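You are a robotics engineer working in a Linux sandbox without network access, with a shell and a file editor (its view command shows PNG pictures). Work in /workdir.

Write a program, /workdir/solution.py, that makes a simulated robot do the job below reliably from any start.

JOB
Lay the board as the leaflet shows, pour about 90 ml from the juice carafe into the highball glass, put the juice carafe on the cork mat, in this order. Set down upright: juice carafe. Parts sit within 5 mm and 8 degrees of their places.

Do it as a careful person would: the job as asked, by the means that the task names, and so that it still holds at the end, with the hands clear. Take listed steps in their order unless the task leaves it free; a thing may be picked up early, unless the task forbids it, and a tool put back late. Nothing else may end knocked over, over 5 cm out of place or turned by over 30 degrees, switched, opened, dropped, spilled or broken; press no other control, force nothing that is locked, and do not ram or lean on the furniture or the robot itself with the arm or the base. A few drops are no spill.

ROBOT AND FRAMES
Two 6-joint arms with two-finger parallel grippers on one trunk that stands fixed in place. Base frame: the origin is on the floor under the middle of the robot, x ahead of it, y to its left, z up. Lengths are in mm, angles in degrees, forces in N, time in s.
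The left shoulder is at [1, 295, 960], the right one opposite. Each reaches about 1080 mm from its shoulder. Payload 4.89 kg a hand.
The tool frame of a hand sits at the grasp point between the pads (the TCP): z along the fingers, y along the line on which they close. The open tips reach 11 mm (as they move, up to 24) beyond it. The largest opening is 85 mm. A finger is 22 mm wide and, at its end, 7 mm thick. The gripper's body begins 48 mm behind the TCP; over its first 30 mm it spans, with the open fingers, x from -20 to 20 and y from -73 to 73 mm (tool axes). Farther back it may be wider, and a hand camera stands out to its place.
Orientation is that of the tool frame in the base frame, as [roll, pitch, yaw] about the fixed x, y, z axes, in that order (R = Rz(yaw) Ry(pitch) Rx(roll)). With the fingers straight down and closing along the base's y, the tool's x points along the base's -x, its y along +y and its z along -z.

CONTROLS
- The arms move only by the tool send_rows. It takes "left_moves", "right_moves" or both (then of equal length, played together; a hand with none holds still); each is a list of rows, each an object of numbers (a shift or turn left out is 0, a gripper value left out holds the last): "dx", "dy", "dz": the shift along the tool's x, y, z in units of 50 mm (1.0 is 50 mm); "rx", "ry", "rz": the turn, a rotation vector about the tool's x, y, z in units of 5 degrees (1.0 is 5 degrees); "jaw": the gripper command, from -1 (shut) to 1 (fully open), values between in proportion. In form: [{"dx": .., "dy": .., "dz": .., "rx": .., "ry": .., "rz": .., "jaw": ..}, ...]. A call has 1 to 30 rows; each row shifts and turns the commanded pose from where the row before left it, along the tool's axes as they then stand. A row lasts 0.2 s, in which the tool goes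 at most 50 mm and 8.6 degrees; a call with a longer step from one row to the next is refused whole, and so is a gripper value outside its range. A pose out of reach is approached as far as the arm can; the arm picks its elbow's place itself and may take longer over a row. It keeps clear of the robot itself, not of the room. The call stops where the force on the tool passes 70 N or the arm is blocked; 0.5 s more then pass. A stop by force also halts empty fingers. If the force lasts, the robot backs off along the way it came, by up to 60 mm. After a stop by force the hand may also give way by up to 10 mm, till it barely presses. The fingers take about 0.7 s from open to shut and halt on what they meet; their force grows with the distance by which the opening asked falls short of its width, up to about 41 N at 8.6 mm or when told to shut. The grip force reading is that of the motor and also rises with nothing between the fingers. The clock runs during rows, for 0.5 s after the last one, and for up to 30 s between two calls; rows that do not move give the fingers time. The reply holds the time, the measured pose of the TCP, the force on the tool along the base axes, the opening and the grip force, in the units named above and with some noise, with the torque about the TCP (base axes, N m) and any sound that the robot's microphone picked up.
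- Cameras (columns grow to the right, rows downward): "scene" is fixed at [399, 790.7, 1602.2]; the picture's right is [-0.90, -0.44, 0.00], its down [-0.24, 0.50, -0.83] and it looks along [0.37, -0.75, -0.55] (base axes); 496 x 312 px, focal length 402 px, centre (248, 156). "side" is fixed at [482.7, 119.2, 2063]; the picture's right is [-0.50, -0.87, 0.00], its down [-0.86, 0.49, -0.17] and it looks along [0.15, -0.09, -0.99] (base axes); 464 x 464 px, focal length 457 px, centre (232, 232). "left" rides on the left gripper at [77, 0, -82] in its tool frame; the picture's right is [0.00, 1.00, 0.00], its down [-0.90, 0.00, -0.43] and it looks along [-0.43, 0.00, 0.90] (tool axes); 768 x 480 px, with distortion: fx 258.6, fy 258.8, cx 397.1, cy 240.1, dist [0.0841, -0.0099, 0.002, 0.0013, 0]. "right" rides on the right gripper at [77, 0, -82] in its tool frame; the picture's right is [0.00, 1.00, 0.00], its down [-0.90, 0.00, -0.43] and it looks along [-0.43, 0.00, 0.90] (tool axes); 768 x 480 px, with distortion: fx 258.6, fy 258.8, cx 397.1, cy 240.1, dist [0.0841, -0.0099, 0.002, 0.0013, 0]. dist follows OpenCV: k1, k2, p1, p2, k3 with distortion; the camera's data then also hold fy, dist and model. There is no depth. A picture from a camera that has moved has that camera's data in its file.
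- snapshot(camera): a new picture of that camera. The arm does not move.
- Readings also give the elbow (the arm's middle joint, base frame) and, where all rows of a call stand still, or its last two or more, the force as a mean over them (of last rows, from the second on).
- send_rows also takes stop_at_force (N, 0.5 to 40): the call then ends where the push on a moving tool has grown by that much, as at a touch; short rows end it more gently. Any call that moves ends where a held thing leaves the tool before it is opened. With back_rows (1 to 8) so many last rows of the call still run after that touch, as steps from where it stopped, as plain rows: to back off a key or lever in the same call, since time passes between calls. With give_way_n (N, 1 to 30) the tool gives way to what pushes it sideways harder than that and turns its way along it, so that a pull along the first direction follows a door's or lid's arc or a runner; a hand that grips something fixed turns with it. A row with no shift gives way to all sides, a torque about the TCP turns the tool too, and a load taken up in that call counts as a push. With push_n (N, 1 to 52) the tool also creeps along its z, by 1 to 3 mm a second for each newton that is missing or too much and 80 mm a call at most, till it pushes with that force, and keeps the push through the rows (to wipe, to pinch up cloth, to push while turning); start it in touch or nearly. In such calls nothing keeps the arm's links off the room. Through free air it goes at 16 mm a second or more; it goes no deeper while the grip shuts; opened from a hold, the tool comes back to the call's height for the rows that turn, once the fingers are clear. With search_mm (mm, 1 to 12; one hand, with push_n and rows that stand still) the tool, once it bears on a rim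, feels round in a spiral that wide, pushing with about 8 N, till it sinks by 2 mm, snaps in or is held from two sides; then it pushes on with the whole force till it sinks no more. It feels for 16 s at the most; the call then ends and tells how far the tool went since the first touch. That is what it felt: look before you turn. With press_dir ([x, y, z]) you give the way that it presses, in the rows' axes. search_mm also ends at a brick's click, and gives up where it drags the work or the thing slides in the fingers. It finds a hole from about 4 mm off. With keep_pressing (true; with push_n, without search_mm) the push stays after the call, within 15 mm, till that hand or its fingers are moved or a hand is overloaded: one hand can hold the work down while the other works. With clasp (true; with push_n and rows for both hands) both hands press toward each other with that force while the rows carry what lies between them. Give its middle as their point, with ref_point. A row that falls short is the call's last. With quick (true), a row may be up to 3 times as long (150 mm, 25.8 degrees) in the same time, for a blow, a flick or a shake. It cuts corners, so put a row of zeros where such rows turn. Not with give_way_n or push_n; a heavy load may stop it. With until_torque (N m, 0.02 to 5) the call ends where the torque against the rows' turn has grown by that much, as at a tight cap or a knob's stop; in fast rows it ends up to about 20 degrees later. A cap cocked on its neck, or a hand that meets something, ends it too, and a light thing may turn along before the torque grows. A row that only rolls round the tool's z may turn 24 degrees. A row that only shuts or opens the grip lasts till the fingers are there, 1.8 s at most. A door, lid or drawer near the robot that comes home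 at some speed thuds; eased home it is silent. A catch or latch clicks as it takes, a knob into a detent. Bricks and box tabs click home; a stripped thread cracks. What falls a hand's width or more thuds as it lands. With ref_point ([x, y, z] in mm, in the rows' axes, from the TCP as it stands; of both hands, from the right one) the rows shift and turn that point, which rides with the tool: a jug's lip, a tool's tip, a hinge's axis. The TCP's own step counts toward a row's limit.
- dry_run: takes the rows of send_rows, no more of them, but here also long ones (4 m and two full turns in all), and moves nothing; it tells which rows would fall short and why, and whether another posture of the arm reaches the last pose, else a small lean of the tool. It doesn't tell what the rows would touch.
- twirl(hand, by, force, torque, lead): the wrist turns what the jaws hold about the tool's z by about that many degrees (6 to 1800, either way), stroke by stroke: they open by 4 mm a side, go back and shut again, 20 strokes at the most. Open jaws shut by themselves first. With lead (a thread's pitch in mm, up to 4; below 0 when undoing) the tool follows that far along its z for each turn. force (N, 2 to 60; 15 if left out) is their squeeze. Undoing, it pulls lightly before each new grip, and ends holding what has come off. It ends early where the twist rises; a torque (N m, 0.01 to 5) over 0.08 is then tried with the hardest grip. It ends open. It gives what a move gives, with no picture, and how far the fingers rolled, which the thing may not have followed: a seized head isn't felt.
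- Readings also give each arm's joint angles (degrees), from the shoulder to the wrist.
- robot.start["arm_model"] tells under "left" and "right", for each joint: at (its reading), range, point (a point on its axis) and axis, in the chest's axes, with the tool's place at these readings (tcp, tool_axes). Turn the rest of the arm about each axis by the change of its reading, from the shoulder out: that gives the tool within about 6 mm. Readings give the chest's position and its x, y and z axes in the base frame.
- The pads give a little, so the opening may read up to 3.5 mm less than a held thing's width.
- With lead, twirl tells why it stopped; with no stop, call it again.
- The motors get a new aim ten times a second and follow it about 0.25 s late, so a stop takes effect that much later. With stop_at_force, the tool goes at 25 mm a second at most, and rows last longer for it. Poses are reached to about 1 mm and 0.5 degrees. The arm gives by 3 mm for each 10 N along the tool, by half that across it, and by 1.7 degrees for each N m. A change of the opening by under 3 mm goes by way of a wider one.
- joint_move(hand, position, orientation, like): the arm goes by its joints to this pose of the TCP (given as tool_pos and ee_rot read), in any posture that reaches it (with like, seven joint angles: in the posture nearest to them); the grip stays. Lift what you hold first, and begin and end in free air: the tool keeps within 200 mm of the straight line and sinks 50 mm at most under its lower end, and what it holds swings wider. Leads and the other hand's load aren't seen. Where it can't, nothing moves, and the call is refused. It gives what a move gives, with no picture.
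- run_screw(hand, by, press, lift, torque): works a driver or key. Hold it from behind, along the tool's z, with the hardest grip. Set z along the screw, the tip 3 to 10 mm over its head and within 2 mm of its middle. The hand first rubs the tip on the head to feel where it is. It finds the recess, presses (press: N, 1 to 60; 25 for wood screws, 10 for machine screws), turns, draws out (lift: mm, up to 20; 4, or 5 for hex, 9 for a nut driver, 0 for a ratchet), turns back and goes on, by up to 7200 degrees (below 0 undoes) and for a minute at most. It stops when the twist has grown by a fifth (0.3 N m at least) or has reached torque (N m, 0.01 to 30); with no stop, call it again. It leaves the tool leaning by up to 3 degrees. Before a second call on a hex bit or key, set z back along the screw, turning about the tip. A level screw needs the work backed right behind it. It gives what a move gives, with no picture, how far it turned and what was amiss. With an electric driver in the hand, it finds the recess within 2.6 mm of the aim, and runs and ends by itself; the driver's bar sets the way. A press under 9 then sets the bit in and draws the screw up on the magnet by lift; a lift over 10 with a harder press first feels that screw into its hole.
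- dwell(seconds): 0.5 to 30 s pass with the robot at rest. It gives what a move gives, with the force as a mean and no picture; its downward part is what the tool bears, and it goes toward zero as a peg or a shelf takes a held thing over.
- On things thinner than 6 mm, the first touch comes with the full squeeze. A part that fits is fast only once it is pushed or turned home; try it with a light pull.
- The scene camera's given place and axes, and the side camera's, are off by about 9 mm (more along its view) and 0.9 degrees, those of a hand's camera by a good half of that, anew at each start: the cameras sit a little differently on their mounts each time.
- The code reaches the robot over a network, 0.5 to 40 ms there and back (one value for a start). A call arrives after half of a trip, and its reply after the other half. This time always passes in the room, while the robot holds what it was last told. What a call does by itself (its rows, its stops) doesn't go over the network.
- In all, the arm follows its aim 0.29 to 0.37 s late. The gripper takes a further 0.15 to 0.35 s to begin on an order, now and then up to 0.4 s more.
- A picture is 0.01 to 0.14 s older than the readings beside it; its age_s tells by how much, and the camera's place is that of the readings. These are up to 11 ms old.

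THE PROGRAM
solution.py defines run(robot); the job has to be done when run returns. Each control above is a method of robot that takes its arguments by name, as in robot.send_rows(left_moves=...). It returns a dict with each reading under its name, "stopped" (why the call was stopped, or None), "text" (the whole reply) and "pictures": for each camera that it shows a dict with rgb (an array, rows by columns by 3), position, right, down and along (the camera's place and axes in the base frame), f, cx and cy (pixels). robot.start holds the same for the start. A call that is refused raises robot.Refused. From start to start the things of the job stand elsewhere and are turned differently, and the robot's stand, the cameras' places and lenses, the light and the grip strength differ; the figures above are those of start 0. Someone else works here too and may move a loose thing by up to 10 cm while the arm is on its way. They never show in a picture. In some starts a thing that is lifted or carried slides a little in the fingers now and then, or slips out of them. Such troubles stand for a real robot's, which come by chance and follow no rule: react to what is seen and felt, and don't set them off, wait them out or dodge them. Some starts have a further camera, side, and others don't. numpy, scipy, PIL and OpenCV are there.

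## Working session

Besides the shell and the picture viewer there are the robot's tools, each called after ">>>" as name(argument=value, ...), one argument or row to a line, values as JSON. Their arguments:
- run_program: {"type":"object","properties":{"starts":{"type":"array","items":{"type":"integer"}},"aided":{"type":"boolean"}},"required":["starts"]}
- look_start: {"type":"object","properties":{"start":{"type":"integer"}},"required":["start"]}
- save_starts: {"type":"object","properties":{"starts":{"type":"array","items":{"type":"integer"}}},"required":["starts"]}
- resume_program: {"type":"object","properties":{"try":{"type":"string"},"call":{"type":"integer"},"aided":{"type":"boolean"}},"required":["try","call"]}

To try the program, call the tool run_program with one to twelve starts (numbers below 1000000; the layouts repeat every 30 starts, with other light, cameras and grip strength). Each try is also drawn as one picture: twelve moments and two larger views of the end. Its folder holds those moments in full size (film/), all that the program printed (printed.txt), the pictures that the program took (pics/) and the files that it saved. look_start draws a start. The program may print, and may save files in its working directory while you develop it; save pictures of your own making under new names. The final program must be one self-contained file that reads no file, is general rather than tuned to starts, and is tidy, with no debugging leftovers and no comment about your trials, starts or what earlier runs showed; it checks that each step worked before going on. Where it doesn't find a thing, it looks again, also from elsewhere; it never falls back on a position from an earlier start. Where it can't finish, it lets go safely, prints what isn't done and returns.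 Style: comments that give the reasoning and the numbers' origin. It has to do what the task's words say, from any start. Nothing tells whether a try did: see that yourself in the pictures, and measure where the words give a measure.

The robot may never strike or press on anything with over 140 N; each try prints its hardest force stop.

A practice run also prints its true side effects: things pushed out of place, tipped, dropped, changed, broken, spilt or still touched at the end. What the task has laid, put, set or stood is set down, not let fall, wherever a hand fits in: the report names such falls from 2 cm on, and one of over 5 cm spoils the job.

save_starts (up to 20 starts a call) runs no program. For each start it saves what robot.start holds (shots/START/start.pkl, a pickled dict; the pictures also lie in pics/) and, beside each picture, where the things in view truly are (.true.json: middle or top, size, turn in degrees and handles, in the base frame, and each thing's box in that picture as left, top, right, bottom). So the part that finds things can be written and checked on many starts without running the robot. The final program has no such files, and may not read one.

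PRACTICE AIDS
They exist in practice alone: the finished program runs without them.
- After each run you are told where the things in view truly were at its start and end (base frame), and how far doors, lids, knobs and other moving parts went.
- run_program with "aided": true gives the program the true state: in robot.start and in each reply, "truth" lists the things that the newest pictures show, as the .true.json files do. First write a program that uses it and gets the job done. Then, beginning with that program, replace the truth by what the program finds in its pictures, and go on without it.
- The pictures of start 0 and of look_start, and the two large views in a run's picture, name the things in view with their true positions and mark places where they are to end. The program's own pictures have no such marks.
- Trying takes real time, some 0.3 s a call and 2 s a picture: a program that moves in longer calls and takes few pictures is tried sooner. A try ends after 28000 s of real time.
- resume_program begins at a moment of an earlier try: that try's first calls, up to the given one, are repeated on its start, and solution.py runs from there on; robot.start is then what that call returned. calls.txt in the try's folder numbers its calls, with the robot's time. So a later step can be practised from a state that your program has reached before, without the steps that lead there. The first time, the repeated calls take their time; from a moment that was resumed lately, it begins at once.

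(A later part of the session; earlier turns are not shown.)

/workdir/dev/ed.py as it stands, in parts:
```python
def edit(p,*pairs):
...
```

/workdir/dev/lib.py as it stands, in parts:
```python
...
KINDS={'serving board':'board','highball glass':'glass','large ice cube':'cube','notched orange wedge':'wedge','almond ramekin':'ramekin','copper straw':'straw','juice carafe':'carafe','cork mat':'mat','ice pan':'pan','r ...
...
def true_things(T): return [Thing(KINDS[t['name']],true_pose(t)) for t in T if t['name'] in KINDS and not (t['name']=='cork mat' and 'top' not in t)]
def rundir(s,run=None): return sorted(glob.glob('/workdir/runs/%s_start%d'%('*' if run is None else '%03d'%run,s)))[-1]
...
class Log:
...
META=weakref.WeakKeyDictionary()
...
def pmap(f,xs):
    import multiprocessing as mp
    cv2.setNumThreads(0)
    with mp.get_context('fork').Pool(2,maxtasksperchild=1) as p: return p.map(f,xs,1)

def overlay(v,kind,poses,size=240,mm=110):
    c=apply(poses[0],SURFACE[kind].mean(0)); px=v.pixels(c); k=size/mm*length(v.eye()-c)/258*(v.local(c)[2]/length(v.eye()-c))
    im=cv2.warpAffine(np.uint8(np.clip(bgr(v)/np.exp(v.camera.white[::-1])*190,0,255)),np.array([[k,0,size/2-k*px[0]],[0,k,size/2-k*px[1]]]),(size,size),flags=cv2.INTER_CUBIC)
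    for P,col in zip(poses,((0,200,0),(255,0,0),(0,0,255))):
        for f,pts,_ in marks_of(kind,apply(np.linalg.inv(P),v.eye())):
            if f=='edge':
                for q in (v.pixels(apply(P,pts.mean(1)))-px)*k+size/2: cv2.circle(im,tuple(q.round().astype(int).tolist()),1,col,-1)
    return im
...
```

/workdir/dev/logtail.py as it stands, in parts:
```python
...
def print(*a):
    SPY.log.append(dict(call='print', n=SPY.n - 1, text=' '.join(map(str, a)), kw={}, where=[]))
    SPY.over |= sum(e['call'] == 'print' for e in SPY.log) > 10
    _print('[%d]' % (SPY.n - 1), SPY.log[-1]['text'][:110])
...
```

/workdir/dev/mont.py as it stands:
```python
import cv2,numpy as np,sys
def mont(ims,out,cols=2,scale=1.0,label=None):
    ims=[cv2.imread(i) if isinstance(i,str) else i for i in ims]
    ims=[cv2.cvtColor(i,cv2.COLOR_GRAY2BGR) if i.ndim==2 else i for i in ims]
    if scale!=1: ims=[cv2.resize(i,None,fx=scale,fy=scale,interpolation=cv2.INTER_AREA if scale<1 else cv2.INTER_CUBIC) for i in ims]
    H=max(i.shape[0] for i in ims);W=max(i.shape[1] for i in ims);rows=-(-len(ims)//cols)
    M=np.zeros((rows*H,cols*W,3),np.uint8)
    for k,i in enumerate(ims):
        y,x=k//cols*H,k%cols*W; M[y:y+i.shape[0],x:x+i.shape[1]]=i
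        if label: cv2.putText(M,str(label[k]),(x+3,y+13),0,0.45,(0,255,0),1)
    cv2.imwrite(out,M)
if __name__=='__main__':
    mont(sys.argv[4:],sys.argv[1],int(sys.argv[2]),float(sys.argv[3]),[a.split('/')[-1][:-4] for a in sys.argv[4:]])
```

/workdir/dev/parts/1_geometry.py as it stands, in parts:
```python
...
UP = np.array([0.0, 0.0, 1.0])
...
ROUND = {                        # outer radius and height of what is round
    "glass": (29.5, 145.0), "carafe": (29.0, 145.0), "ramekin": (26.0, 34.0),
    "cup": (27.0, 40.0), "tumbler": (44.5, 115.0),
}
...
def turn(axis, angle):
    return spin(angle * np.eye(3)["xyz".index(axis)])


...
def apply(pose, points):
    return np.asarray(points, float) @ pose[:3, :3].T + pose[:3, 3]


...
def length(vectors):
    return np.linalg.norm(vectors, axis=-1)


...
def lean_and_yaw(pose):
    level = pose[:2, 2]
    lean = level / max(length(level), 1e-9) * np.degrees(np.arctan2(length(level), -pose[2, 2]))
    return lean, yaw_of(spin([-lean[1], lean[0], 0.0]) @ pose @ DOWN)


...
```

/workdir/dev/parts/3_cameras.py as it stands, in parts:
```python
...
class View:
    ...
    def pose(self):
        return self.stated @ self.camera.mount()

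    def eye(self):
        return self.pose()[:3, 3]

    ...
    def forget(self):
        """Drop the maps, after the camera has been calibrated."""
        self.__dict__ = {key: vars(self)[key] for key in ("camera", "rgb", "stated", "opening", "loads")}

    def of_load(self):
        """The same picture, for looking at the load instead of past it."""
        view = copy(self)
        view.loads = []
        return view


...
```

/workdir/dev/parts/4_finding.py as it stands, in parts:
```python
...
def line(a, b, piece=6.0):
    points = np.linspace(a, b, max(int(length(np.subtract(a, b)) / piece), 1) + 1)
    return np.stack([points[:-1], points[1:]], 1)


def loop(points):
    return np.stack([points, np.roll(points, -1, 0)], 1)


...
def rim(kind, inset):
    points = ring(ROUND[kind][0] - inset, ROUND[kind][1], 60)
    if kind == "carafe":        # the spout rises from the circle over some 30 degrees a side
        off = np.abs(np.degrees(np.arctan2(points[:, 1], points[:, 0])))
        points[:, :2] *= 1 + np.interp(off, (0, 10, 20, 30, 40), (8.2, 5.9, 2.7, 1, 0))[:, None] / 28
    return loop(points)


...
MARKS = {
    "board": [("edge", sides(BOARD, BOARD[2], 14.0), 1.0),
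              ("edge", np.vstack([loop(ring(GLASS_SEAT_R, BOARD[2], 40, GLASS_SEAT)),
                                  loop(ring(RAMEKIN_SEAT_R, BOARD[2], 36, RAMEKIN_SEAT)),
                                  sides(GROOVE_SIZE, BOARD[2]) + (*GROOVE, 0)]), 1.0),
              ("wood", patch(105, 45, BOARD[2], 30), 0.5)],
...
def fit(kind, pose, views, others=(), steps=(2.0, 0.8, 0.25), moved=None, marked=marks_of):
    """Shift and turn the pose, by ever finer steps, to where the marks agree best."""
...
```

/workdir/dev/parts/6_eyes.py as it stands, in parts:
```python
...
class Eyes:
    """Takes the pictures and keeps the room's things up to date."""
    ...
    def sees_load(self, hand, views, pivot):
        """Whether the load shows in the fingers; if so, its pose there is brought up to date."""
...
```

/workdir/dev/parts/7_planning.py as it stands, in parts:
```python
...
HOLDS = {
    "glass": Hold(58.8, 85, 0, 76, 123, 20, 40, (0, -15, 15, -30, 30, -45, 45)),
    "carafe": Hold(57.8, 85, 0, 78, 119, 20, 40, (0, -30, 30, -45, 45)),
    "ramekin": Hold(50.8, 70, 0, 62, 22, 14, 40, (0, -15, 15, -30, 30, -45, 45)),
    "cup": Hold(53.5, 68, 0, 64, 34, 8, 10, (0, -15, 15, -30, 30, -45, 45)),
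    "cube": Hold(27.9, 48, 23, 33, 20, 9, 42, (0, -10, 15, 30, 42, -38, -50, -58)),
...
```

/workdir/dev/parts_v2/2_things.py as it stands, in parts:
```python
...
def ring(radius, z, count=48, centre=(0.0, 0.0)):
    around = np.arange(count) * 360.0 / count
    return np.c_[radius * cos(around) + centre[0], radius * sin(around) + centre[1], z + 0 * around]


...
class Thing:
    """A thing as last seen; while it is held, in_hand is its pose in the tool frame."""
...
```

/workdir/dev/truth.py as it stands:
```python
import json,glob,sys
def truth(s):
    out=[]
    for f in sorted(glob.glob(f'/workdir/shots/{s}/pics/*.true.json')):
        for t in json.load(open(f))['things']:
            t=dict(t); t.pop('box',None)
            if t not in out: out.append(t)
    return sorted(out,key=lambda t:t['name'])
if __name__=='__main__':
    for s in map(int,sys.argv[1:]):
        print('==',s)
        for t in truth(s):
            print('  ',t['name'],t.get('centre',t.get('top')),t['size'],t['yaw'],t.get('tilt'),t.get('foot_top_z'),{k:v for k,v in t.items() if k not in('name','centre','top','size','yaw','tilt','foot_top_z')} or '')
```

```bash
cd /workdir; cat dev/lib.py dev/trace.py dev/show.py dev/t_hand.py dev/t_car.py dev/build.sh; cat dev/logtail.py; ls dev
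```

```text
import glob,sys,pickle,time,os
sys.path.insert(0,'/workdir/dev')
for _f in sorted(glob.glob('/workdir/dev/parts/*.py')): exec(compile(open(_f).read(),_f,'exec'))
np.set_printoptions(suppress=True,precision=2,linewidth=180)
from mont import mont
from truth import truth
KINDS={'serving board':'board','highball glass':'glass','large ice cube':'cube','notched orange wedge':'wedge','almond ramekin':'ramekin','copper straw':'straw','juice carafe':'carafe','cork mat':'mat','ice pan':'pan','rocks glass':'tumbler','garnish cup':'cup','straw rest':'rest','drink leaflet':'leaflet'}
def start(s): return pickle.load(open(f'/workdir/shots/{s}/start.pkl','rb'))
def tool_of(d,h):
    T=shift(*d[h+'_tool_pos']); T[:3,:3]=Rotation.from_euler('xyz',d[h+'_ee_rot'],degrees=True).as_matrix(); return T
def true_pose(t):
    k=KINDS.get(t['name']); c=np.array(t.get('centre',t.get('top')),float); yaw=t['yaw']
    if k=='mat': return placed(c[0],c[1],945,yaw)
    if k=='straw': return placed(*c,yaw)
    if k=='wedge': return placed(*c,yaw)@turn('x',-69 if t['tilt']>50 else 0)@shift(z=-15.5)
    if k=='leaflet': return placed(c[0],c[1],945,yaw+90)@shift(-98.6)
    if k=='carafe': yaw-=90
    return placed(c[0],c[1],t['foot_top_z'][0],yaw)
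def true_things(T): return [Thing(KINDS[t['name']],true_pose(t)) for t in T if t['name'] in KINDS and not (t['name']=='cork mat' and 'top' not in t)]
def rundir(s,run=None): return sorted(glob.glob('/workdir/runs/%s_start%d'%('*' if run is None else '%03d'%run,s)))[-1]
def readlog(d):
    L=pickle.load(open(d+'/log.pkl','rb'))
    return L
def dec(p): return dict(p,rgb=cv2.imdecode(p['rgb'],1))
class Log:
    def __init__(s,d,cal=True):
        s.dir=d; s.L=L=readlog(d); st=L[0]
        s.cams={n:Camera(dec(p),tool_of(st,n) if n in HANDS else None) for n,p in st['pictures'].items()}
        s.first=[View(s.cams[n],dec(p)) for n,p in st['pictures'].items()]
        a=work_area(s.first); s.area=a[np.minimum(length(a-[60,420,960]),length(a-[60,-420,960]))<REACH]
        s.views=[]; last=st; s.things=[]
        for e in L[1:]:
            if e['call']!='snapshot': last=e if 'left_width' in e else last; continue
            n,p=list(e['pictures'].items())[0]
            H=(e.get('held') or {}).get(n); load=H and Thing(H[0],None,H[1])
            v=View(s.cams[n],dec(p),tool_of(last,n) if n in HANDS else None,last.get(n+'_width',85.),load); s.views.append(v); META[v]=dict(name=n,read=last,truth=e.get('truth',[]),where=e['where'],n=e['n'],note=e.get('note'),held=e.get('held'),belief=[Thing(*b) for b in e.get('belief',[])],tool=tool_of(last,n) if n in HANDS else None)
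        s.by={META[v]['n']:v for v in s.views}
        s.survey=[]
        for v in s.views:
            if 'sweep' not in META[v]['where']: break
            s.survey.append(v)
        for T in [st.get('truth',[])]+[META[v]['truth'] for v in s.survey]:
            for t in true_things(T):
                if not any(o.kind==t.kind and apart(o.pose,t.pose)<10 for o in s.things): s.things.append(t)
        for h in HANDS:
            s.cams[h].balance([v.rgb for v in s.survey if v.camera is s.cams[h]])
        s.flip=False
        if cal:
            f=d+'/cal.pkl'
            if not os.path.exists(f):
                r=calibrate(s.survey,s.area); pickle.dump(({h:s.cams[h].error for h in HANDS},r),open(f,'wb'))
            m,s.res=pickle.load(open(f,'rb'))
            for h in HANDS: s.cams[h].error=m[h]
            for t in s.things:
                if t.kind=='wedge' and t.pose[2,2]<.9:
                    c=apply(t.pose,(0,0,15.5)); alt=shift(*c)@turn('z',180)@shift(*-c)@t.pose
                    if fit('wedge',alt,s.survey,(),(.3,)).score>fit('wedge',t.pose,s.survey,(),(.3,)).score: t.pose=alt; s.flip=True
import weakref
META=weakref.WeakKeyDictionary()
def bgr(v): return v.rgb[:,:,::-1].copy()
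def err(kind,pose,true):
    d=pose[:3,3]-true[:3,3]; a=wrapped(yaw_of(pose)-yaw_of(true),180 if kind=='wedge' and true[2,2]>.9 else SYMMETRY[kind]) if kind in SYMMETRY else 0
    return np.r_[d,a]
SURV=(60,61,62,63,64,65,66,67,71,73,76,81)
def pmap(f,xs):
    import multiprocessing as mp
    cv2.setNumThreads(0)
    with mp.get_context('fork').Pool(2,maxtasksperchild=1) as p: return p.map(f,xs,1)

def overlay(v,kind,poses,size=240,mm=110):
    c=apply(poses[0],SURFACE[kind].mean(0)); px=v.pixels(c); k=size/mm*length(v.eye()-c)/258*(v.local(c)[2]/length(v.eye()-c))
    im=cv2.warpAffine(np.uint8(np.clip(bgr(v)/np.exp(v.camera.white[::-1])*190,0,255)),np.array([[k,0,size/2-k*px[0]],[0,k,size/2-k*px[1]]]),(size,size),flags=cv2.INTER_CUBIC)
    for P,col in zip(poses,((0,200,0),(255,0,0),(0,0,255))):
        for f,pts,_ in marks_of(kind,apply(np.linalg.inv(P),v.eye())):
            if f=='edge':
                for q in (v.pixels(apply(P,pts.mean(1)))-px)*k+size/2: cv2.circle(im,tuple(q.round().astype(int).tolist()),1,col,-1)
    return im
def nearest(views,kind,pose,n=2):
    S=apply(pose,SURFACE[kind]); return sorted([v for v in views if v.at(v.free,S).mean()>.6],key=lambda v:length(v.eye()-S.mean(0)))[:n]
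def layout(s): return [Thing(k,p.copy()) for k,p in pickle.load(open('/workdir/dev/layouts.pkl','rb'))[s%30]]
def planview(things,size=330):
    im=np.full((size*750//1150,size,3),255,np.uint8); k=size/1150
    for t in things:
        for part in PARTS[t.kind]:
            P=apply(t.pose,part); q=np.int32(np.c_[(600-P[:,1])*k,(1150-P[:,0])*k]*8)
            cv2.polylines(im,[cv2.convexHull(q)],True,{'wedge':(0,120,255),'cube':(255,0,0),'straw':(0,0,200),'carafe':(200,0,200),'glass':(0,160,0)}.get(t.kind,(70,70,70)),1,cv2.LINE_AA,3)
    return im
def checks(G):
    """(view, role, believed thing, true pose, others) for each confirming picture of a log"""
    lastheld=None; seenkeys=[]
    for v in G.views:
        M=META[v]; W=M['where']; B=M['belief']; H=(M['held'] or {}).get(M['name']); P=M['tool']
        if H: lastheld=H[0]
        loose=[t for t in B if t.in_hand is None]; ahead=apply(P,(0,0,75)); out=[]
        near=lambda T:min(T,key=lambda t:length(apply(t.pose,(0,0,HOLDS[t.kind].height if t.kind in HOLDS else 0))-ahead)) if T else None
        if W[-2]=='pick': out.append(('pick',near([t for t in loose if t.kind in HOLDS])))
        if W[-2] in('put','set_aside'): out.append(('after',near([t for t in loose if t.kind==('glass' if lastheld=='cube' and W[-2]=='put' else lastheld)])))
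        if H and W[-3]=='carry_over' and W[-4] in('put','pour'): out.append(('base-'+H[0],near([t for t in loose if t.kind==({'cube':'glass','wedge':'glass','carafe':'mat'}.get(H[0],'board') if W[-4]=='put' else 'glass')])))
        for role,t in out:
            T=[q for q in true_things(M['truth']) if t and q.kind==t.kind]
            if not T or any(r==role and steps_between(P,Q,(10,5))<1 and k==len(B) for r,Q,k in seenkeys): continue
            seenkeys.append((role,P,len(B)))
            tp=min(T,key=lambda q:apart(q.pose,t.pose)).pose
            if t.kind=='wedge' and tp[2,2]<.9:
                c=apply(tp,(0,0,15.5)); alt=shift(*c)@turn('z',180)@shift(*-c)@tp
                if G.flip: tp=alt
            yield v,role,t,tp,[o for o in loose if o is not t]
exec(open('/workdir/dev/lib.py').read())
s=int(sys.argv[1]); a,b=int(sys.argv[2]),int(sys.argv[3]); kinds=sys.argv[4].split(',') if len(sys.argv)>4 else []
L=readlog(rundir(s,int(os.environ['RUN']) if 'RUN' in os.environ else None)); h='left'
for e in L:
    if e['call']=='print':
        if a<=e['n']<=b: print('   >>',e['text'])
        continue
    for H in HANDS:
        if H+'_moves' in e['kw'] or e['kw'].get('camera')==H: h=H
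    if not a<=e['n']<=b: continue
    o='%d %s '%(e['n'],'/'.join(w for w in e['where'] if w not in('<module>','run','work','send','follow','step','_run_code','_run_module_code','run_path','_run_module_as_main','call'))[-34:])
    if e['call']=='snapshot':
        o+='SNAP'
        for t in true_things(e.get('truth',[])):
            if t.kind in kinds and (t.kind!='cube' or apart(t.pose,P)<120): o+=' %s%s y%.0f'%(t.kind,t.pose[:3,3].round(1),yaw_of(t.pose))
    elif h+'_tool_pos' in e:
        P=tool_of(e,h); ly=lean_and_yaw(P)
        o+='%s%s t%.0f %s l%.0f y%.0f w%.1f g%.0f F%s'%(h[0].upper(),e['kw'].get(h+'_moves',''),e['time'],P[:3,3].round(1),length(ly[0]),ly[1],e[h+'_width'],e[h+'_gripper_force'],np.round(e[h+'_ft_force'],1))
        if e.get('stopped'): o+=' STOP '+e['stopped'][:70]
        if e.get('heard'): o+=' HEARD %s'%e['heard']
    print(' '.join(o.split()))
exec(open('/workdir/dev/lib.py').read())
# show.py START n1,n2,.. [kinds]: the pictures with believed (green) and true (blue) marks
s=int(sys.argv[1]); G=Log(rundir(s,int(os.environ['RUN']) if 'RUN' in os.environ else None)); kinds=sys.argv[3].split(',') if len(sys.argv)>3 else []
ims=[]
for n in map(int,sys.argv[2].split(',')):
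    v=G.by[n]; M=META[v]; im=np.uint8(np.clip(bgr(v)/np.exp(v.camera.white[::-1])*190,0,255))
    bel=[t for t in M['belief'] if t.in_hand is None]+[Thing(H[0],tool_of(M['read'],h)@H[1]) for h,H in M['held'].items() if H]
    for T,col in ((bel,(0,220,0)),(true_things(M['truth']) if 'NOTRUE' not in os.environ else [],(255,0,0))):
        for t in T:
            if t.kind in kinds:
                for f,pts,_ in marks_of(t.kind,apply(np.linalg.inv(t.pose),v.eye())):
                    if f=='edge':
                        for q in v.pixels(apply(t.pose,pts.mean(1))): cv2.circle(im,tuple(q.round().astype(int).tolist()),1,col,-1)
    cv2.putText(im,str(n),(5,20),0,.7,(0,0,255),2); ims.append(im)
while len(ims)%2: ims.append(0*ims[0])
cv2.imwrite('/workdir/v/show.png',np.vstack([np.hstack(ims[i:i+2]) for i in range(0,len(ims),2)]))
exec(open('/workdir/dev/lib.py').read())
MID={'wedge':15.5,'straw':0,**{k:h/2 for k,(r,h) in ROUND.items()}}
def one(d):
    G=Log(d); R=[]; cur=None; ims=[]
    for v in G.views:
        M=META[v]; H=(M['held'] or {}).get(M['name'])
        if not H: cur=None if 'hand_over' not in M['where'] else None; continue
        if H[0] in('cube','straw') or H[0] not in sys.argv[2]: continue
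        if cur is None: cur=H[1]; k=0
        if 'check_load' not in M['where']: continue
        k+=1
        if k>6 and (H[0]=='wedge' or k%3): continue
        kind=H[0]; P=M['tool']; t=[t for t in M['truth'] if KINDS.get(t['name'])==kind]
        if not t: continue
        t=t[0]; hold=HOLDS['lying wedge' if kind=='wedge' and v.opening>45 else kind]; mv=in_fingers(kind,P,hold.height*UP); w=[v.of_load()]
        A=fit(kind,P@cur,w,(),(0.3,),mv,marks_in_hand)
        st={'wedge':product((0,),(0,),(-6,0,6)),'carafe':product((0,-8,-16,-24),(0,),(-8,0,8))}.get(kind,product((0,-8,-16,-24),(0,),(0,)))
        B=best_first(fit(kind,mv(P@cur,np.array(s,float)),w,(),(1.4,.6,.25),mv,marks_in_hand) for s in st)[0]
        e=lambda p:'%s/%.0f'%((apply(p,MID[kind]*UP)-t['centre']).round(1),np.degrees(np.arccos(min(p[2,2],1)))-t['tilt'])
        R.append(' '.join(('%s %s:%d w%.1f l%.0f tilt%d A%.2f B%.2f bel%s B%s'%(kind,d[-2:],M['n'],v.opening,length(lean_and_yaw(P)[0]),t['tilt'],A.score,B.score,e(P@cur),e(B.pose))).split()))
        if B.score>A.score+.06: cur=between(P,B.pose); R[-1]+=' MOVED'
        v.forget()
    return R
for r in sorted(sum(pmap(one,sorted(glob.glob('/workdir/runs/%s_*'%sys.argv[1]))),[]),key=lambda r:r[:3]): print(r)
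exec(open('/workdir/dev/lib.py').read())
s=int(sys.argv[1]); L=readlog(rundir(s,int(os.environ['RUN']) if 'RUN' in os.environ else None)); last=L[0]; first=True
for e in L:
    if 'left_width' in e: last=e
    if e['call']=='print': print('  >>',e['text'])
    if e['call']!='snapshot': continue
    for h,H in e['held'].items():
        if H and H[0]=='carafe':
            t=[t for t in e['truth'] if t['name']=='juice carafe']
            if not t: continue
            t=t[0]; P=tool_of(last,h); B=P@H[1]
            if first: print(t,[g for g in e['truth'] if g['name']=='highball glass']); first=False
            print(e['n'],e['where'][-3],'true c',apply(np.linalg.inv(P),t['centre']).round(1),'bel',apply(H[1],(0,0,72.5)).round(1),'tilt',t['tilt'],'bel %.1f'%np.degrees(np.arccos(min(B[2,2],1))),'w',last[h+'_width'],'Fz',last[h+'_ft_force'][2])
#!/bin/sh
cd /workdir
if [ "$1" = final ]; then cat dev/parts/*.py > solution.py; else cat dev/parts/*.py $@ dev/logtail.py > solution.py; fi
python3 -m py_compile solution.py && wc -l solution.py


# ======== development only: log of pictures, readings and truth
import pickle as _pickle, time as _time, traceback as _tb
class _Spy:
    def __init__(s, robot):
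        s._r = robot; s.start = robot.start; s.Refused = robot.Refused; s.log = []; s.last = robot.start; s.n = 0; s.over = False
        s._keep('start', {}, robot.start)
    def _keep(s, name, kw, r):
        e = {k: v for k, v in r.items() if k not in ('pictures', 'text')}
        e['call'] = name; e['n'] = s.n; e['cpu'] = _time.process_time(); s.n += 1
        e['kw'] = {k: (len(v) if k.endswith('moves') else v) for k, v in kw.items()}
        e['rows'] = {k: v for k, v in kw.items() if k.endswith('moves')}
        if JOBS: e['aim'] = dict(JOBS[0].arms.aim)
        if JOBS and name == 'snapshot':
            e['belief'] = [(t.kind, t.pose, t.in_hand) for t in JOBS[0].things]
            e['held'] = {h: t and (t.kind, t.in_hand) for h, t in JOBS[0].held.items()}
        e['where'] = [f.name for f in _tb.extract_stack()[:-2] if 'solution' in f.filename or f.filename.startswith('<')]
        e['pictures'] = {c: dict(p, rgb=cv2.imencode('.png', p['rgb'])[1]) for c, p in (r.get('pictures') or {}).items() if name in ('start', 'snapshot')}
        s.log.append(e); s.last = r
    def __getattr__(s, name):
        def call(**kw):
            if s.over: raise KeyboardInterrupt
            r = getattr(s._r, name)(**kw); s._keep(name, kw, r); s.over |= r.get('time', 0) > 1400; return r
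        return call
JOBS = []
_init = Room.__init__
def _init2(s, *a): _init(s, *a); JOBS.append(s)
Room.__init__ = _init2
_print = print
def print(*a):
    SPY.log.append(dict(call='print', n=SPY.n - 1, text=' '.join(map(str, a)), kw={}, where=[]))
    SPY.over |= sum(e['call'] == 'print' for e in SPY.log) > 10
    _print('[%d]' % (SPY.n - 1), SPY.log[-1]['text'][:110])
_run = run
def run(robot):
    global SPY
    SPY = spy = _Spy(robot); t = _time.time()
    try: _run(spy)
    except KeyboardInterrupt: pass
    finally:
        _pickle.dump(spy.log, open('log.pkl', 'wb'))
        _print('real %.0f cpu %.0f sim %.0f calls %d' % (_time.time() - t, _time.process_time(), [e['time'] for e in spy.log if 'time' in e][-1], spy.n))
base0.py
build.sh
e1.py
ed.py
fake.py
inhand.py
layouts.pkl
layouts.py
leaf.py
lib.py
logtail.py
m6.pkl
mont.py
parts
parts_v1
parts_v2
prune.py
show.py
showlog.py
t_car.py
t_close.py
t_conf.py
t_find.py
t_hand.py
t_plan.py
t_prof.py
t_survey.py
t_track.py
t_why.py
trace.py
truth.py
vis0.py
```

```bash
cd /workdir; for s in 68 69 70 72 74 75 77 78 79 80 82 83; do echo "== $s"; cat runs/016_start$s/printed.txt | cut -c1-120; done
```

```text
== 68
[77] Once more: the glass did not show where it had been.
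[92] Once more: the cube did not show where it had been.
[331] Poured 99 ml.
[351] Once more: the carafe did not show where it had been.
[362] All steps are done.
real 1483 cpu 139 sim 693 calls 363
== 69
[172] Once more: the glass did not show where it had been.
[283] Once more: the ramekin ended 12 mm over its place.
[373] Once more: the ramekin ended 12 mm over its place.
[463] Once more: the ramekin ended 12 mm over its place.
[553] Once more: the ramekin ended 12 mm over its place.
[643] Once more: the ramekin ended 12 mm over its place.
[733] Once more: the ramekin ended 12 mm over its place.
[823] Once more: the ramekin ended 12 mm over its place.
[913] Once more: the ramekin ended 12 mm over its place.
[1003] Once more: the ramekin ended 11 mm over its place.
real 2314 cpu 156 sim 1401 calls 1039
== 70
[69] Once more: the board did not show where it had been.
[285] Once more: the ramekin ended 12 mm over its place.
[375] Once more: the ramekin ended 12 mm over its place.
[465] Once more: the ramekin ended 12 mm over its place.
[555] Once more: the ramekin ended 12 mm over its place.
[645] Once more: the ramekin ended 12 mm over its place.
[735] Once more: the ramekin ended 12 mm over its place.
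[825] Once more: the ramekin ended 12 mm over its place.
[915] Once more: the ramekin ended 12 mm over its place.
[1005] Once more: the ramekin ended 12 mm over its place.
[1095] Once more: the ramekin ended 13 mm over its place.
real 2453 cpu 159 sim 1343 calls 1096
== 72
[101] Once more: the cube did not show where it had been.
[135] Once more: the cube did not show where it had been.
[136] Once more: no grip takes the cube to its place.
[137] Once more: no grip takes the cube to its place.
[138] Once more: no grip takes the cube to its place.
[139] Once more: no grip takes the cube to its place.
[140] Once more: no grip takes the cube to its place.
[141] Once more: no grip takes the cube to its place.
[142] Once more: no grip takes the cube to its place.
[143] Once more: no grip takes the cube to its place.
[144] Once more: no grip takes the cube to its place.
real 722 cpu 109 sim 311 calls 145
== 74
[79] Once more: the glass did not show where it had been.
[218] Once more: the ramekin did not show where it had been.
[268] Once more: the straw did not show where it had been.
[327] Poured 99 ml.
[348] All steps are done.
real 1467 cpu 144 sim 717 calls 349
== 75
[122] Once more: the cube did not show where it had been.
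[137] Once more: the cube did not show where it had been.
[151] Once more: the cube did not show where it had been.
[184] Once more: the cube did not show where it had been.
[227] Once more: the glass did not show where it had been.
[337] Once more: the ramekin ended 12 mm over its place.
[373] Once more: the ramekin did not show where it had been.
[434] Poured 53 ml.
[455] Poured 67 ml.
[476] The carafe does not show well in the fingers.
[476] Poured 70 ml.
real 1971 cpu 149 sim 855 calls 477
== 77
[140] Once more: the cube did not show where it had been.
[262] Poured 96 ml.
[283] All steps are done.
real 1329 cpu 120 sim 570 calls 284
== 78
[69] Once more: the board did not show where it had been.
[136] Once more: the cube did not show where it had been.
[186] Once more: the left arm stopped on its way: stopped in row 23 (left hand): the held thing left the tool; the c
[351] Once more: the ramekin ended 11 mm over its place.
[384] Once more: the board did not show where it had been.
[436] Poured 95 ml.
[457] All steps are done.
real 1733 cpu 154 sim 848 calls 458
== 79
[180] Once more: the wedge did not show where it had been.
[259] Once more: the board did not show where it had been.
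[311] Poured 98 ml.
[331] Once more: the carafe did not show where it had been.
[343] All steps are done.
real 1531 cpu 138 sim 673 calls 344
== 80
[129] Once more: no grip takes the cube to its place.
[130] Once more: no grip takes the cube to its place.
[131] Once more: no grip takes the cube to its place.
[132] Once more: no grip takes the cube to its place.
[133] Once more: no grip takes the cube to its place.
[134] Once more: no grip takes the cube to its place.
[135] Once more: no grip takes the cube to its place.
[136] Once more: no grip takes the cube to its place.
[137] Once more: no grip takes the cube to its place.
[138] Once more: no grip takes the cube to its place.
[139] Once more: no grip takes the cube to its place.
real 692 cpu 96 sim 294 calls 140
== 82
[90] Once more: the glass did not show where it had been.
[115] Once more: the cube did not show where it had been.
[197] Once more: the glass did not show where it had been.
[317] Once more: the ramekin ended 11 mm over its place.
[344] Once more: the ramekin did not show where it had been.
[368] Once more: the board did not show where it had been.
[421] Poured 96 ml.
[443] All steps are done.
real 1727 cpu 140 sim 783 calls 444
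== 83
[82] Once more: the cube did not show where it had been.
[220] Once more: the glass did not show where it had been.
[258] Once more: the straw lies otherwise than the grip was chosen for.
[279] Once more: the board did not show where it had been.
[349] Poured 93 ml.
[369] Once more: the carafe did not show where it had been.
[380] All steps are done.
real 1581 cpu 150 sim 766 calls 381
```

```bash
cd /workdir; python3 dev/trace.py 69 186 215 ramekin,board | cut -c1-230
```

```text
186 advance/fetch/pick/jaws R1 t398 [ 726. -76.6 1200.2] l15 y-77 w69.8 g0 F[ 0.2 0. -0.1]
187 advance/fetch/pick/go/move R22 t403 [ 568.2 -213.9 1043.2] l0 y60 w69.8 g0 F[-0.1 -1.1 0. ]
188 advance/fetch/pick/snap/rest R1 t404 [ 568.2 -213.8 1043.2] l0 y60 w69.8 g0 F[ 1. -0.2 0.4]
189 advance/fetch/pick/snap SNAP board[ 723. -136. 945.] y-77 ramekin[ 568. -215. 945.] y115
190 advance/fetch/pick/move R2 t406 [ 568. -215.4 1033. ] l0 y60 w69.8 g0 F[-0.8 -0.1 0.2]
191 advance/fetch/pick/take/feel R20 t411 [ 568.2 -214.9 973.9] l0 y60 w69.8 g0 F[-0.3 0.4 0.1]
192 advance/fetch/pick/take/jaws R1 t413 [ 568. -215. 974.] l0 y60 w51.1 g29 F[ 0.3 -0.2 -0.1]
193 advance/fetch/pick/take/rest R1 t414 [ 568. -215. 974.] l0 y60 w51.1 g28 F[-0.5 0. -0.4]
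194 advance/fetch/pick/move R8 t416 [ 567.6 -215.3 1013.2] l0 y60 w51.1 g28 F[-0.5 -0.6 -0.6]
195 advance/put/carry_over/go/move R12 t419 [ 752.6 -191.4 1028.7] l0 y43 w51.1 g28 F[-0.8 0.4 -0.5]
196 ut/carry_over/check_load/snap/rest R1 t420 [ 752.5 -191.5 1028.8] l0 y43 w51.1 g28 F[ 0.5 0.2 -0.9]
197 nce/put/carry_over/check_load/snap SNAP board[ 723. -136. 945.] y-77 ramekin[ 752. -192. 1000.] y98
198 advance/put/lower/move R5 t424 [ 755.2 -189.6 1003.1] l0 y43 w51.1 g28 F[ 0.1 -0.1 -0.3]
199 advance/put/lower/feel R17 t426 [ 755. -189.9 994.9] l0 y43 w51.1 g28 F[ 0.5 0. -0.1] STOP stopped in row 8 (right hand): the force on the tool changed by as muc
200 nce/put/lower/check_load/snap/rest R1 t427 [ 754.9 -189.9 994.9] l0 y43 w51.1 g27 F[ 0.5 0. -0.1]
201 advance/put/lower/check_load/snap SNAP board[ 723. -136. 945.] y-77 ramekin[ 755. -190. 966.] y98
202 advance/put/lower/move R2 t428 [ 754.9 -189.8 1003.5] l0 y43 w51.1 g28 F[ 0. -0.1 -1. ]
203 advance/put/lower/move R1 t429 [ 757.2 -187.7 1003.1] l0 y43 w51.1 g28 F[ 0.2 -0.1 -0.8]
204 advance/put/lower/feel R17 t431 [ 757.2 -187.9 995.8] l0 y43 w51.1 g28 F[-0.5 0.1 0.8] STOP stopped in row 7 (right hand): the force on the tool changed by as muc
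205 nce/put/lower/check_load/snap/rest R1 t432 [ 757.2 -187.9 995.8] l0 y43 w51.1 g28 F[0.2 0.6 0.5]
206 advance/put/lower/check_load/snap SNAP board[ 723. -136. 945.] y-77 ramekin[ 757. -188. 967.] y98
207 advance/put/lower/move R2 t433 [ 756.5 -188.7 1003.1] l0 y43 w51.1 g28 F[ 0.5 0. -1.6]
208 advance/put/lower/move R1 t434 [ 754.6 -187.6 1004. ] l0 y43 w51.1 g28 F[ 1.5 0.8 -0.1]
209 advance/put/lower/feel R17 t437 [ 754.9 -187.7 996. ] l0 y43 w51.1 g27 F[ 0.3 -0.2 -0.2] STOP stopped in row 8 (right hand): the force on the tool changed by as muc
210 nce/put/lower/check_load/snap/rest R1 t438 [ 754.9 -187.7 996. ] l0 y43 w51.1 g28 F[ 1. -0.2 0.3]
211 advance/put/lower/check_load/snap SNAP board[ 723. -136. 945.] y-77 ramekin[ 755. -188. 967.] y98
212 advance/put/lower/move R2 t439 [ 754.9 -188.1 1002.7] l0 y43 w51.1 g27 F[-0.5 0.9 -0.7]
213 advance/put/lower/move R1 t440 [ 753.1 -188.8 1003.6] l0 y43 w51.1 g27 F[-0.2 -1.1 -0.4]
214 advance/put/lower/feel R17 t443 [ 753.1 -189.7 990.3] l0 y43 w51.1 g28 F[ 0.1 -0.6 -0.8] STOP stopped in row 11 (right hand): the force on the tool changed by as mu
215 nce/put/lower/check_load/snap/rest R1 t444 [ 753.1 -189.7 990.6] l0 y43 w51.1 g28 F[-0.3 0.2 -2.1]
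```

```bash
cd /workdir; cat > /tmp/a.py <<'E'
exec(open('/workdir/dev/lib.py').read())
ims=[]
for s in (69,70,75,78,82,68,74,77):
    G=Log(rundir(s)); k=0
    for v in G.views:
        M=META[v]; H=(M['held'] or {}).get(M['name'])
        if H and H[0]=='ramekin' and 'check_load' in M['where']:
            k+=1
            if k>2: break
            t=[t for t in true_things(M['truth']) if t.kind=='ramekin'][0]
            P=M['tool']; B=P@H[1]
            print(s,M['n'],'lean %.0f'%length(lean_and_yaw(P)[0]),'belief-true (tool)',(np.linalg.inv(P)[:3,:3]@(B[:3,3]-t.pose[:3,3])).round(1))
            if k==1: first=v,B,t.pose
            if k==2:
                v0,B0,T0=first; N=META[v0]['tool']@H[1]
                print('   scores before %.2f new %.2f'%tuple(fit('ramekin',p,[v0.of_load()],(),(.05,),None,marks_in_hand).score for p in (B0,N)))
                ims.append(overlay(v0,'ramekin',[B0,T0,N],360,90))
cv2.imwrite('/workdir/v/a.png',np.vstack([np.hstack(ims[:4]),np.hstack(ims[4:8])]))
E
python3 /tmp/a.py
```

```text
69 197 lean 0 belief-true (tool) [-0.9  0.1  0.2]
69 201 lean 0 belief-true (tool) [ 3.9  0.1 -4.7]
   scores before 0.69 new 0.79
70 199 lean 0 belief-true (tool) [-0.8  0.2  1.6]
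70 203 lean 0 belief-true (tool) [ 1.7  0.3 -1.4]
   scores before 0.35 new 0.58
75 251 lean 0 belief-true (tool) [-1.  -0.2 -0.3]
75 255 lean 0 belief-true (tool) [ 3.6 -0.4 -4.6]
   scores before 0.61 new 0.77
78 265 lean 0 belief-true (tool) [-0.4  0.4  1.6]
78 269 lean 0 belief-true (tool) [ 0.2 -0.2 -0.3]
   scores before 0.49 new 0.71
82 231 lean 0 belief-true (tool) [ 0.8 -0.   0.8]
82 235 lean 0 belief-true (tool) [ 3.5  0.1 -3.9]
   scores before 0.34 new 0.73
68 257 lean 0 belief-true (tool) [ 0.9  0.2 -1.2]
68 261 lean 0 belief-true (tool) [ 2.4 -0.1 -4.1]
   scores before 0.51 new 0.66
74 196 lean 0 belief-true (tool) [-0.7 -0.1 -0.3]
74 200 lean 0 belief-true (tool) [ 3.1  0.1 -4.3]
   scores before 0.62 new 0.75
77 193 lean 0 belief-true (tool) [ 1.3 -0.2 -0.1]
77 197 lean 0 belief-true (tool) [0.7 0.5 0. ]
   scores before 0.76 new 0.76
```

View /workdir/v/a.png

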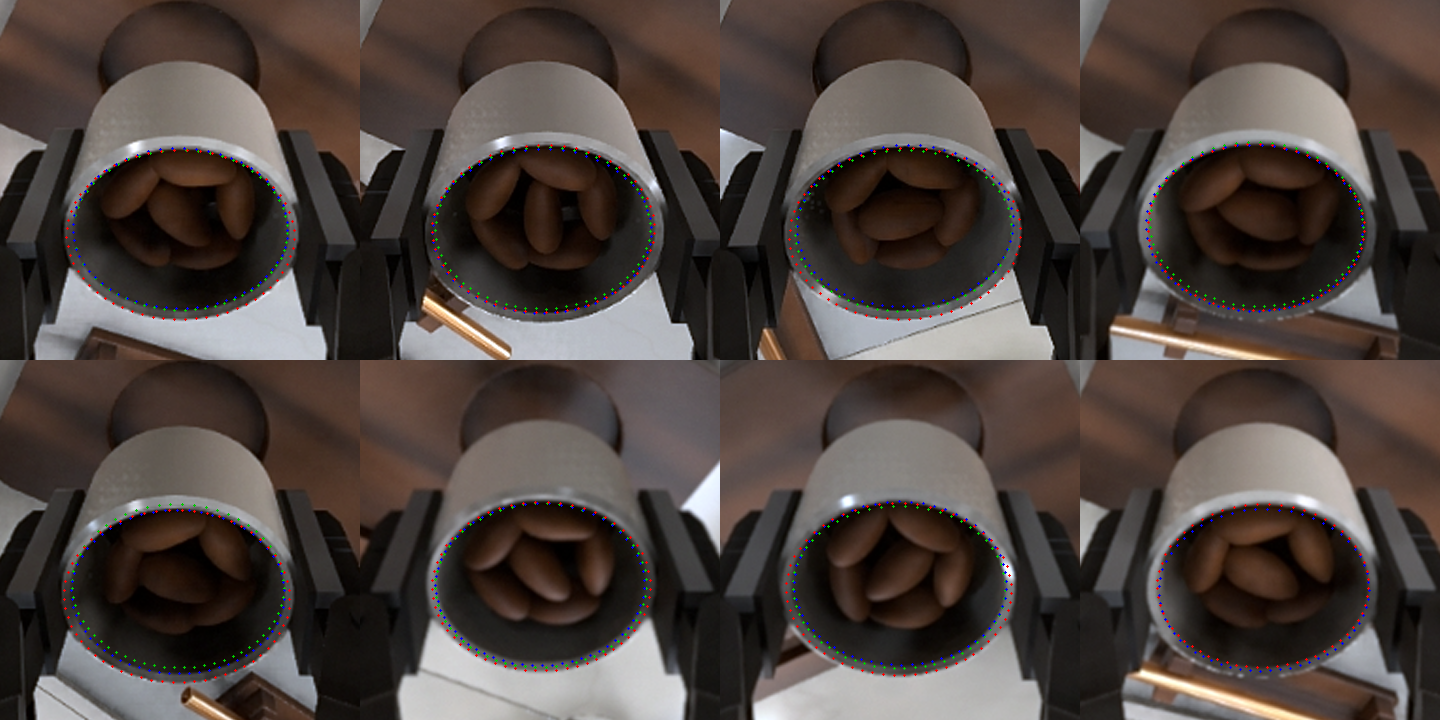

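```bash
cd /workdir; cat > /tmp/a.py <<'E'
exec(open('/workdir/dev/lib.py').read())
D=[]
for d in sorted(glob.glob('/workdir/runs/01[56]_*')):
    G=Log(d)
    for v in G.views:
        M=META[v]; H=(M['held'] or {}).get(M['name'])
        if H and H[0]=='ramekin' and 'check_load' in M['where']:
            t=[t for t in true_things(M['truth']) if t.kind=='ramekin'][0]
            D.append((d[-2:],v,M['tool'],H[1],t.pose)); break
pickle.dump(D,open('/tmp/ram.pkl','wb'))
def sc(marks):
    return np.mean([fit('ramekin',T,[v.of_load()],(),(.01,),None,lambda k,e:marks(e)).score for _,v,P,H,T in D])
def side(r,z,sg):
    def m(eye):
        facing=turn('z',np.angle(eye@(1,1j,0),True)); f=loop(ring(r,z)); return [('edge',apply(facing,f[sg*f[:,:,0].mean(1)>12]),1.)]
    return m
R=np.arange(21.5,28,.5); print(R)
for z in (0,1,2,3): print('foot',z,np.array([sc(side(r,z,1)) for r in R]))
for sg in (1,-1):
  for z in (33,34,35): print('rim',sg,z,np.array([sc(side(r,z,sg)) for r in R]))
E
python3 /tmp/a.py
```

```text
[21.5 22.  22.5 23.  23.5 24.  24.5 25.  25.5 26.  26.5 27.  27.5]
foot 0 [-0.01  0.    0.02  0.08  0.22  0.41  0.51  0.48  0.33  0.18  0.07  0.   -0.01]
foot 1 [-0.02 -0.    0.    0.02  0.09  0.26  0.46  0.55  0.45  0.28  0.13  0.03 -0.01]
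foot 2 [-0.02 -0.01 -0.    0.    0.02  0.11  0.31  0.52  0.56  0.41  0.23  0.09 -0.  ]
foot 3 [-0.02 -0.01 -0.01 -0.    0.    0.03  0.15  0.38  0.57  0.53  0.35  0.17  0.04]
rim 1 33 [0.43 0.52 0.49 0.36 0.17 0.09 0.19 0.33 0.31 0.24 0.16 0.07 0.01]
rim 1 34 [0.21 0.38 0.53 0.52 0.38 0.18 0.08 0.15 0.31 0.33 0.27 0.18 0.07]
rim 1 35 [0.22 0.2  0.35 0.52 0.54 0.39 0.2  0.09 0.13 0.29 0.35 0.3  0.19]
rim -1 33 [0.18 0.17 0.22 0.33 0.47 0.54 0.51 0.41 0.34 0.36 0.41 0.42 0.36]
rim -1 34 [0.23 0.36 0.51 0.57 0.5  0.37 0.31 0.38 0.46 0.43 0.34 0.22 0.13]
rim -1 35 [0.56 0.58 0.47 0.33 0.31 0.42 0.5  0.43 0.29 0.18 0.1  0.07 0.06]
```

```bash
cd /workdir; cat > /tmp/e.py <<'E'
import sys; sys.path.insert(0,'/workdir/dev')
from ed import edit
edit('4',
('WALLS = {"glass": (29.7,), "carafe": (28.1, 25.8)}       # radii at which they show as lines',
 'WALLS = {"glass": (29.7,), "carafe": (28.1, 25.8), "ramekin": (25.9,)}      # radii that show as lines'),
('''    """The holding hand sees a tall vessel's rim nearly edge-on, so walls and foot count too."""''',
 '''    """The holding hand sees a vessel's rim too much aslant to go by, so walls and foot count too."""'''),
('''        walls.append(line((0, 0, 8), (0, 0, 100)) + (x, side * np.sqrt(radius ** 2 - x ** 2), 0))''',
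 '''        walls.append(line(8 * UP, 0.7 * ROUND[kind][1] * UP) + (x, side * np.sqrt(radius ** 2 - x ** 2), 0))'''),
('''    return [MARKS[kind][0], ("edge", apply(facing, np.vstack(walls)), 0.5),''',
 '''    return [("edge", np.vstack([rim(kind, 0.3), rim(kind, 3.2 if kind == "ramekin" else 2.3)]), 1.0),
            ("edge", apply(facing, np.vstack(walls)), 0.5),'''))
E
cat dev/ed.py; python3 /tmp/e.py
cat > dev/t_hand.py <<'E'
exec(open('/workdir/dev/lib.py').read())
from types import SimpleNamespace as NS
MID={'wedge':15.5,'straw':0,**{k:h/2 for k,(r,h) in ROUND.items()}}
def one(d):
    G=Log(d); R=[]; cur=None
    for v in G.views:
        M=META[v]; h=M['name']; H=(M['held'] or {}).get(h)
        if not H: cur=None; continue
        if H[0] in('cube','straw') or H[0] not in sys.argv[2]: continue
        if cur is None: cur=Thing(H[0],None,H[1]); k=0
        if 'check_load' not in M['where']: continue
        k+=1
        if k>(9 if H[0]=='carafe' else 2): continue
        kind=H[0]; P=M['tool']; t=[t for t in M['truth'] if KINDS.get(t['name'])==kind]
        if not t: continue
        t=t[0]; hold=HOLDS['lying wedge' if kind=='wedge' and v.opening>45 else kind]
        me=NS(room=NS(held={h:cur}),arms=NS(pose=lambda h:P)); A=P@cur.in_hand
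        sc=lambda p:fit(kind,p,[v.of_load()],(),(.01,),None,marks_in_hand).score
        ok=Eyes.sees_load(me,h,[v],hold.height*UP); B=P@cur.in_hand
        F=np.c_[np.cross(P[:3,1],B[:3,2]),P[:3,1],B[:3,2]]
        e=lambda p:'%s/%.0f'%(((apply(p,MID[kind]*UP)-t['centre'])@F).round(1),np.degrees(np.arccos(min(p[2,2],1)))-t['tilt'])
        R.append(' '.join(('%s %s:%d l%.0f t%d %.2f %s'%(kind[:3],d[-2:],M['n'],length(lean_and_yaw(P)[0]),t['tilt'],sc(A),e(A))+(' -> %.2f %s'%(sc(B),e(B)) if not np.allclose(A,B) else '')+' NO'*(not ok)).split()))
        v.forget()
    return R
for r in sorted(sum(pmap(one,sorted(glob.glob('/workdir/runs/%s_*'%sys.argv[1]))),[]),key=lambda r:r[:3]): print(r)
E
python3 dev/t_hand.py '01[56]' ramekin,glass
```

```text
def edit(p,*pairs):
    p='/workdir/dev/parts/'+p+'.py'; s=open(p).read()
    for a,b in pairs:
        if isinstance(a,tuple):
            assert s.count(a[0])==1,(p,a[0],s.count(a[0]))
            i=s.index(a[0]); j=s.index(a[1],i) if a[1] else len(s); s=s[:i]+b+s[j:]
        else:
            assert s.count(a)==1,(p,a,s.count(a)); s=s.replace(a,b)
    open(p,'w').write(s)
gla 61:50 l0 t0 0.40 [-0.6 0.2 0.8]/0 -> 0.53 [-1.1 0.2 0.6]/0
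gla 61:54 l0 t0 0.56 [-0.7 0.5 -0.2]/0
gla 63:49 l15 t0 0.30 [0.4 0.3 0.1]/0 -> 0.45 [-0.8 0.3 -0.3]/0
gla 63:53 l15 t1 0.46 [-0.9 0.2 -0. ]/-1
gla 64:50 l15 t0 0.44 [-0.4 0.3 -0.9]/0 -> 0.61 [-0.2 0.3 -0.3]/0
gla 64:63 l15 t0 0.61 [ 0. 0.2 -0.1]/0
gla 66:89 l0 t0 0.43 [-0.1 -0. -0.3]/0
gla 66:93 l0 t0 0.45 [-0.8 -0. -1.2]/0 -> 0.57 [-0.8 -0. -0.6]/0
gla 67:70 l0 t0 0.55 [-1. -0.1 0.4]/0
gla 67:74 l0 t0 0.56 [-1.5 -0.3 0. ]/0
gla 73:50 l0 t1 0.32 [ 0.6 -0.2 -2.2]/-1 -> 0.48 [ 0. -0.2 0.1]/-1
gla 73:54 l0 t0 0.55 [ 0.1 -0.6 -0.6]/0
gla 68:60 l0 t0 0.61 [-0.4 0.1 0.7]/0
gla 68:64 l0 t0 0.61 [-0.7 -0.2 0.1]/0
gla 69:60 l0 t0 0.64 [-0.3 0.5 0.2]/0
gla 69:64 l0 t0 0.61 [-0.4 -0.1 -0.1]/0
gla 70:60 l15 t0 0.42 [-0.2 0.4 0.6]/0 -> 0.58 [-0.7 0.4 0.3]/0
gla 70:73 l15 t0 0.61 [ 0.2 0.1 -0. ]/0
gla 72:60 l0 t0 0.55 [ 0.5 0.1 -0.8]/0
gla 72:64 l0 t0 0.55 [-0.1 0.2 -0.6]/0
gla 74:61 l15 t1 0.61 [-0.1 0.2 -0.1]/-1 -> 0.66 [-0.6 0.2 0.3]/-1
gla 74:65 l15 t0 0.67 [-0.6 -0.2 0.2]/0
gla 75:60 l0 t0 0.29 [-0.3 -0.3 -2.6]/0 -> 0.56 [-0.1 -0.3 -0.4]/0
gla 75:64 l0 t0 0.57 [-0.3 -0.4 -0.7]/0
gla 77:59 l15 t0 0.37 [-0.4 -0.1 -0.7]/0 -> 0.51 [-0.1 -0.1 -0.1]/0
gla 77:63 l15 t0 0.54 [ 0.1 -0.1 -0.6]/0
gla 78:60 l15 t0 0.43 [ 0.3 -0.4 -1.1]/0 -> 0.61 [ 0.4 -0.4 0. ]/0
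gla 78:73 l15 t0 0.38 [-1.1 -0.3 10.7]/0 -> 0.65 [-0.9 -0.3 -0.1]/0
gla 79:59 l15 t0 0.42 [ 0.2 -0.5 -0. ]/0 -> 0.54 [ 0.7 -0.5 0.2]/0
gla 79:63 l15 t0 0.60 [ 0.8 -0.3 -0.6]/0
gla 80:60 l0 t0 0.26 [ 0.1 -0.2 6.1]/0 -> 0.56 [ 0.2 -0.2 0.8]/0
gla 80:64 l0 t0 0.62 [-0. -0.1 -0. ]/0
gla 82:60 l0 t0 0.34 [0.1 0.8 0.7]/0 -> 0.58 [-0.2 0.8 -0.3]/0
gla 82:64 l0 t0 0.62 [ 0.4 0.1 -0.8]/0
gla 83:60 l0 t0 0.57 [-0.7 0.5 -0.4]/0
gla 83:64 l0 t0 0.58 [-0.4 0.1 -0.9]/0
ram 61:268 l0 t0 0.65 [ 1. -0.3 -1. ]/0 -> 0.72 [-0. -0.3 0.3]/0
ram 61:281 l0 t0 0.72 [ 0. -0.2 0.5]/0
ram 63:189 l15 t1 0.26 [-2.2 -0.5 0.2]/-1 -> 0.60 [-0.7 -0.5 0.3]/-1
ram 63:193 l15 t0 0.61 [-0.6 0.1 0.5]/0
ram 73:252 l0 t0 0.65 [ 1.7 -0.2 -0.9]/0 -> 0.70 [ 0.5 -0.2 0. ]/0
ram 73:256 l0 t0 0.66 [0.1 0.1 0. ]/0
ram 68:257 l0 t0 0.49 [-0.8 0.2 1.2]/0 -> 0.66 [-3.1 0.2 3.8]/0
ram 68:261 l0 t0 0.45 [-2.3 -0.1 4.1]/0 -> 0.63 [ 0.4 -0.1 -0.1]/0
ram 69:197 l0 t0 0.69 [ 0.8 0. -0.2]/0 -> 0.79 [-3. 0. 4.6]/0
ram 69:201 l0 t0 0.77 [-3.8 0.1 4.7]/0
ram 70:199 l0 t0 0.34 [ 0.7 0.2 -1.6]/0 -> 0.58 [-1.5 0.2 0.9]/0
ram 70:203 l0 t0 0.60 [-1.7 0.3 1.4]/0 -> 0.64 [-4.5 0.3 5.6]/0
ram 74:196 l0 t0 0.57 [ 0.7 -0.2 0.3]/0 -> 0.74 [-3.1 -0.2 4.8]/0
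ram 74:200 l0 t0 0.57 [-3.1 0. 4.3]/0 -> 0.74 [-0.1 0. -0.1]/0
ram 75:251 l0 t0 0.58 [ 1. -0.3 -0.7]/0 -> 0.74 [-3.2 -0.3 4. ]/0
ram 75:255 l0 t0 0.69 [-3.6 -0.5 4.6]/0
ram 77:193 l0 t0 0.75 [-1.3 -0.2 0.1]/0
ram 77:197 l0 t0 0.75 [-0.7 0.5 -0. ]/0
ram 78:265 l0 t0 0.44 [ 0.4 0.3 -1.6]/0 -> 0.70 [ 0. 0.3 -0.2]/0
ram 78:269 l0 t0 0.70 [-0.2 -0.2 0.3]/0 -> 0.73 [-2.9 -0.2 4.5]/0
ram 79:228 l0 t0 0.61 [0. 0.3 0.8]/0 -> 0.66 [ 0.7 0.3 -0.2]/0
ram 79:232 l0 t0 0.66 [ 0.3 0.4 -0.2]/0
ram 82:231 l0 t0 0.31 [-0.8 -0. -0.8]/0 -> 0.73 [-3.5 -0. 4.8]/0
ram 82:235 l0 t0 0.77 [-3.5 0.1 3.9]/0
ram 83:245 l0 t0 0.64 [ 0.4 -0.2 -1.2]/0
ram 83:249 l0 t0 0.63 [-0.5 -0.1 -0.5]/0Traceback (most recent call last):
  File "/tmp/e.py", line 3, in <module>
    edit('4',
    ~~~~^^^^^
    ('WALLS = {"glass": (29.7,), "carafe": (28.1, 25.8)}       # radii at which they show as lines',
    ^^^^^^^^^^^^^^^^^^^^^^^^^^^^^^^^^^^^^^^^^^^^^^^^^^^^^^^^^^^^^^^^^^^^^^^^^^^^^^^^^^^^^^^^^^^^^^^^
    ...<6 lines>...
     '''    return [("edge", np.vstack([rim(kind, 0.3), rim(kind, 3.2 if kind == "ramekin" else 2.3)]), 1.0),
     ^^^^^^^^^^^^^^^^^^^^^^^^^^^^^^^^^^^^^^^^^^^^^^^^^^^^^^^^^^^^^^^^^^^^^^^^^^^^^^^^^^^^^^^^^^^^^^^^^^^^^^^^
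                ("edge", apply(facing, np.vstack(walls)), 0.5),'''))
                ^^^^^^^^^^^^^^^^^^^^^^^^^^^^^^^^^^^^^^^^^^^^^^^^^^^^
  File "/workdir/dev/ed.py", line 2, in edit
    p='/workdir/dev/parts/'+p+'.py'; s=open(p).read()
                                       ~~~~^^^
FileNotFoundError: [Errno 2] No such file or directory: '/workdir/dev/parts/4.py'
```

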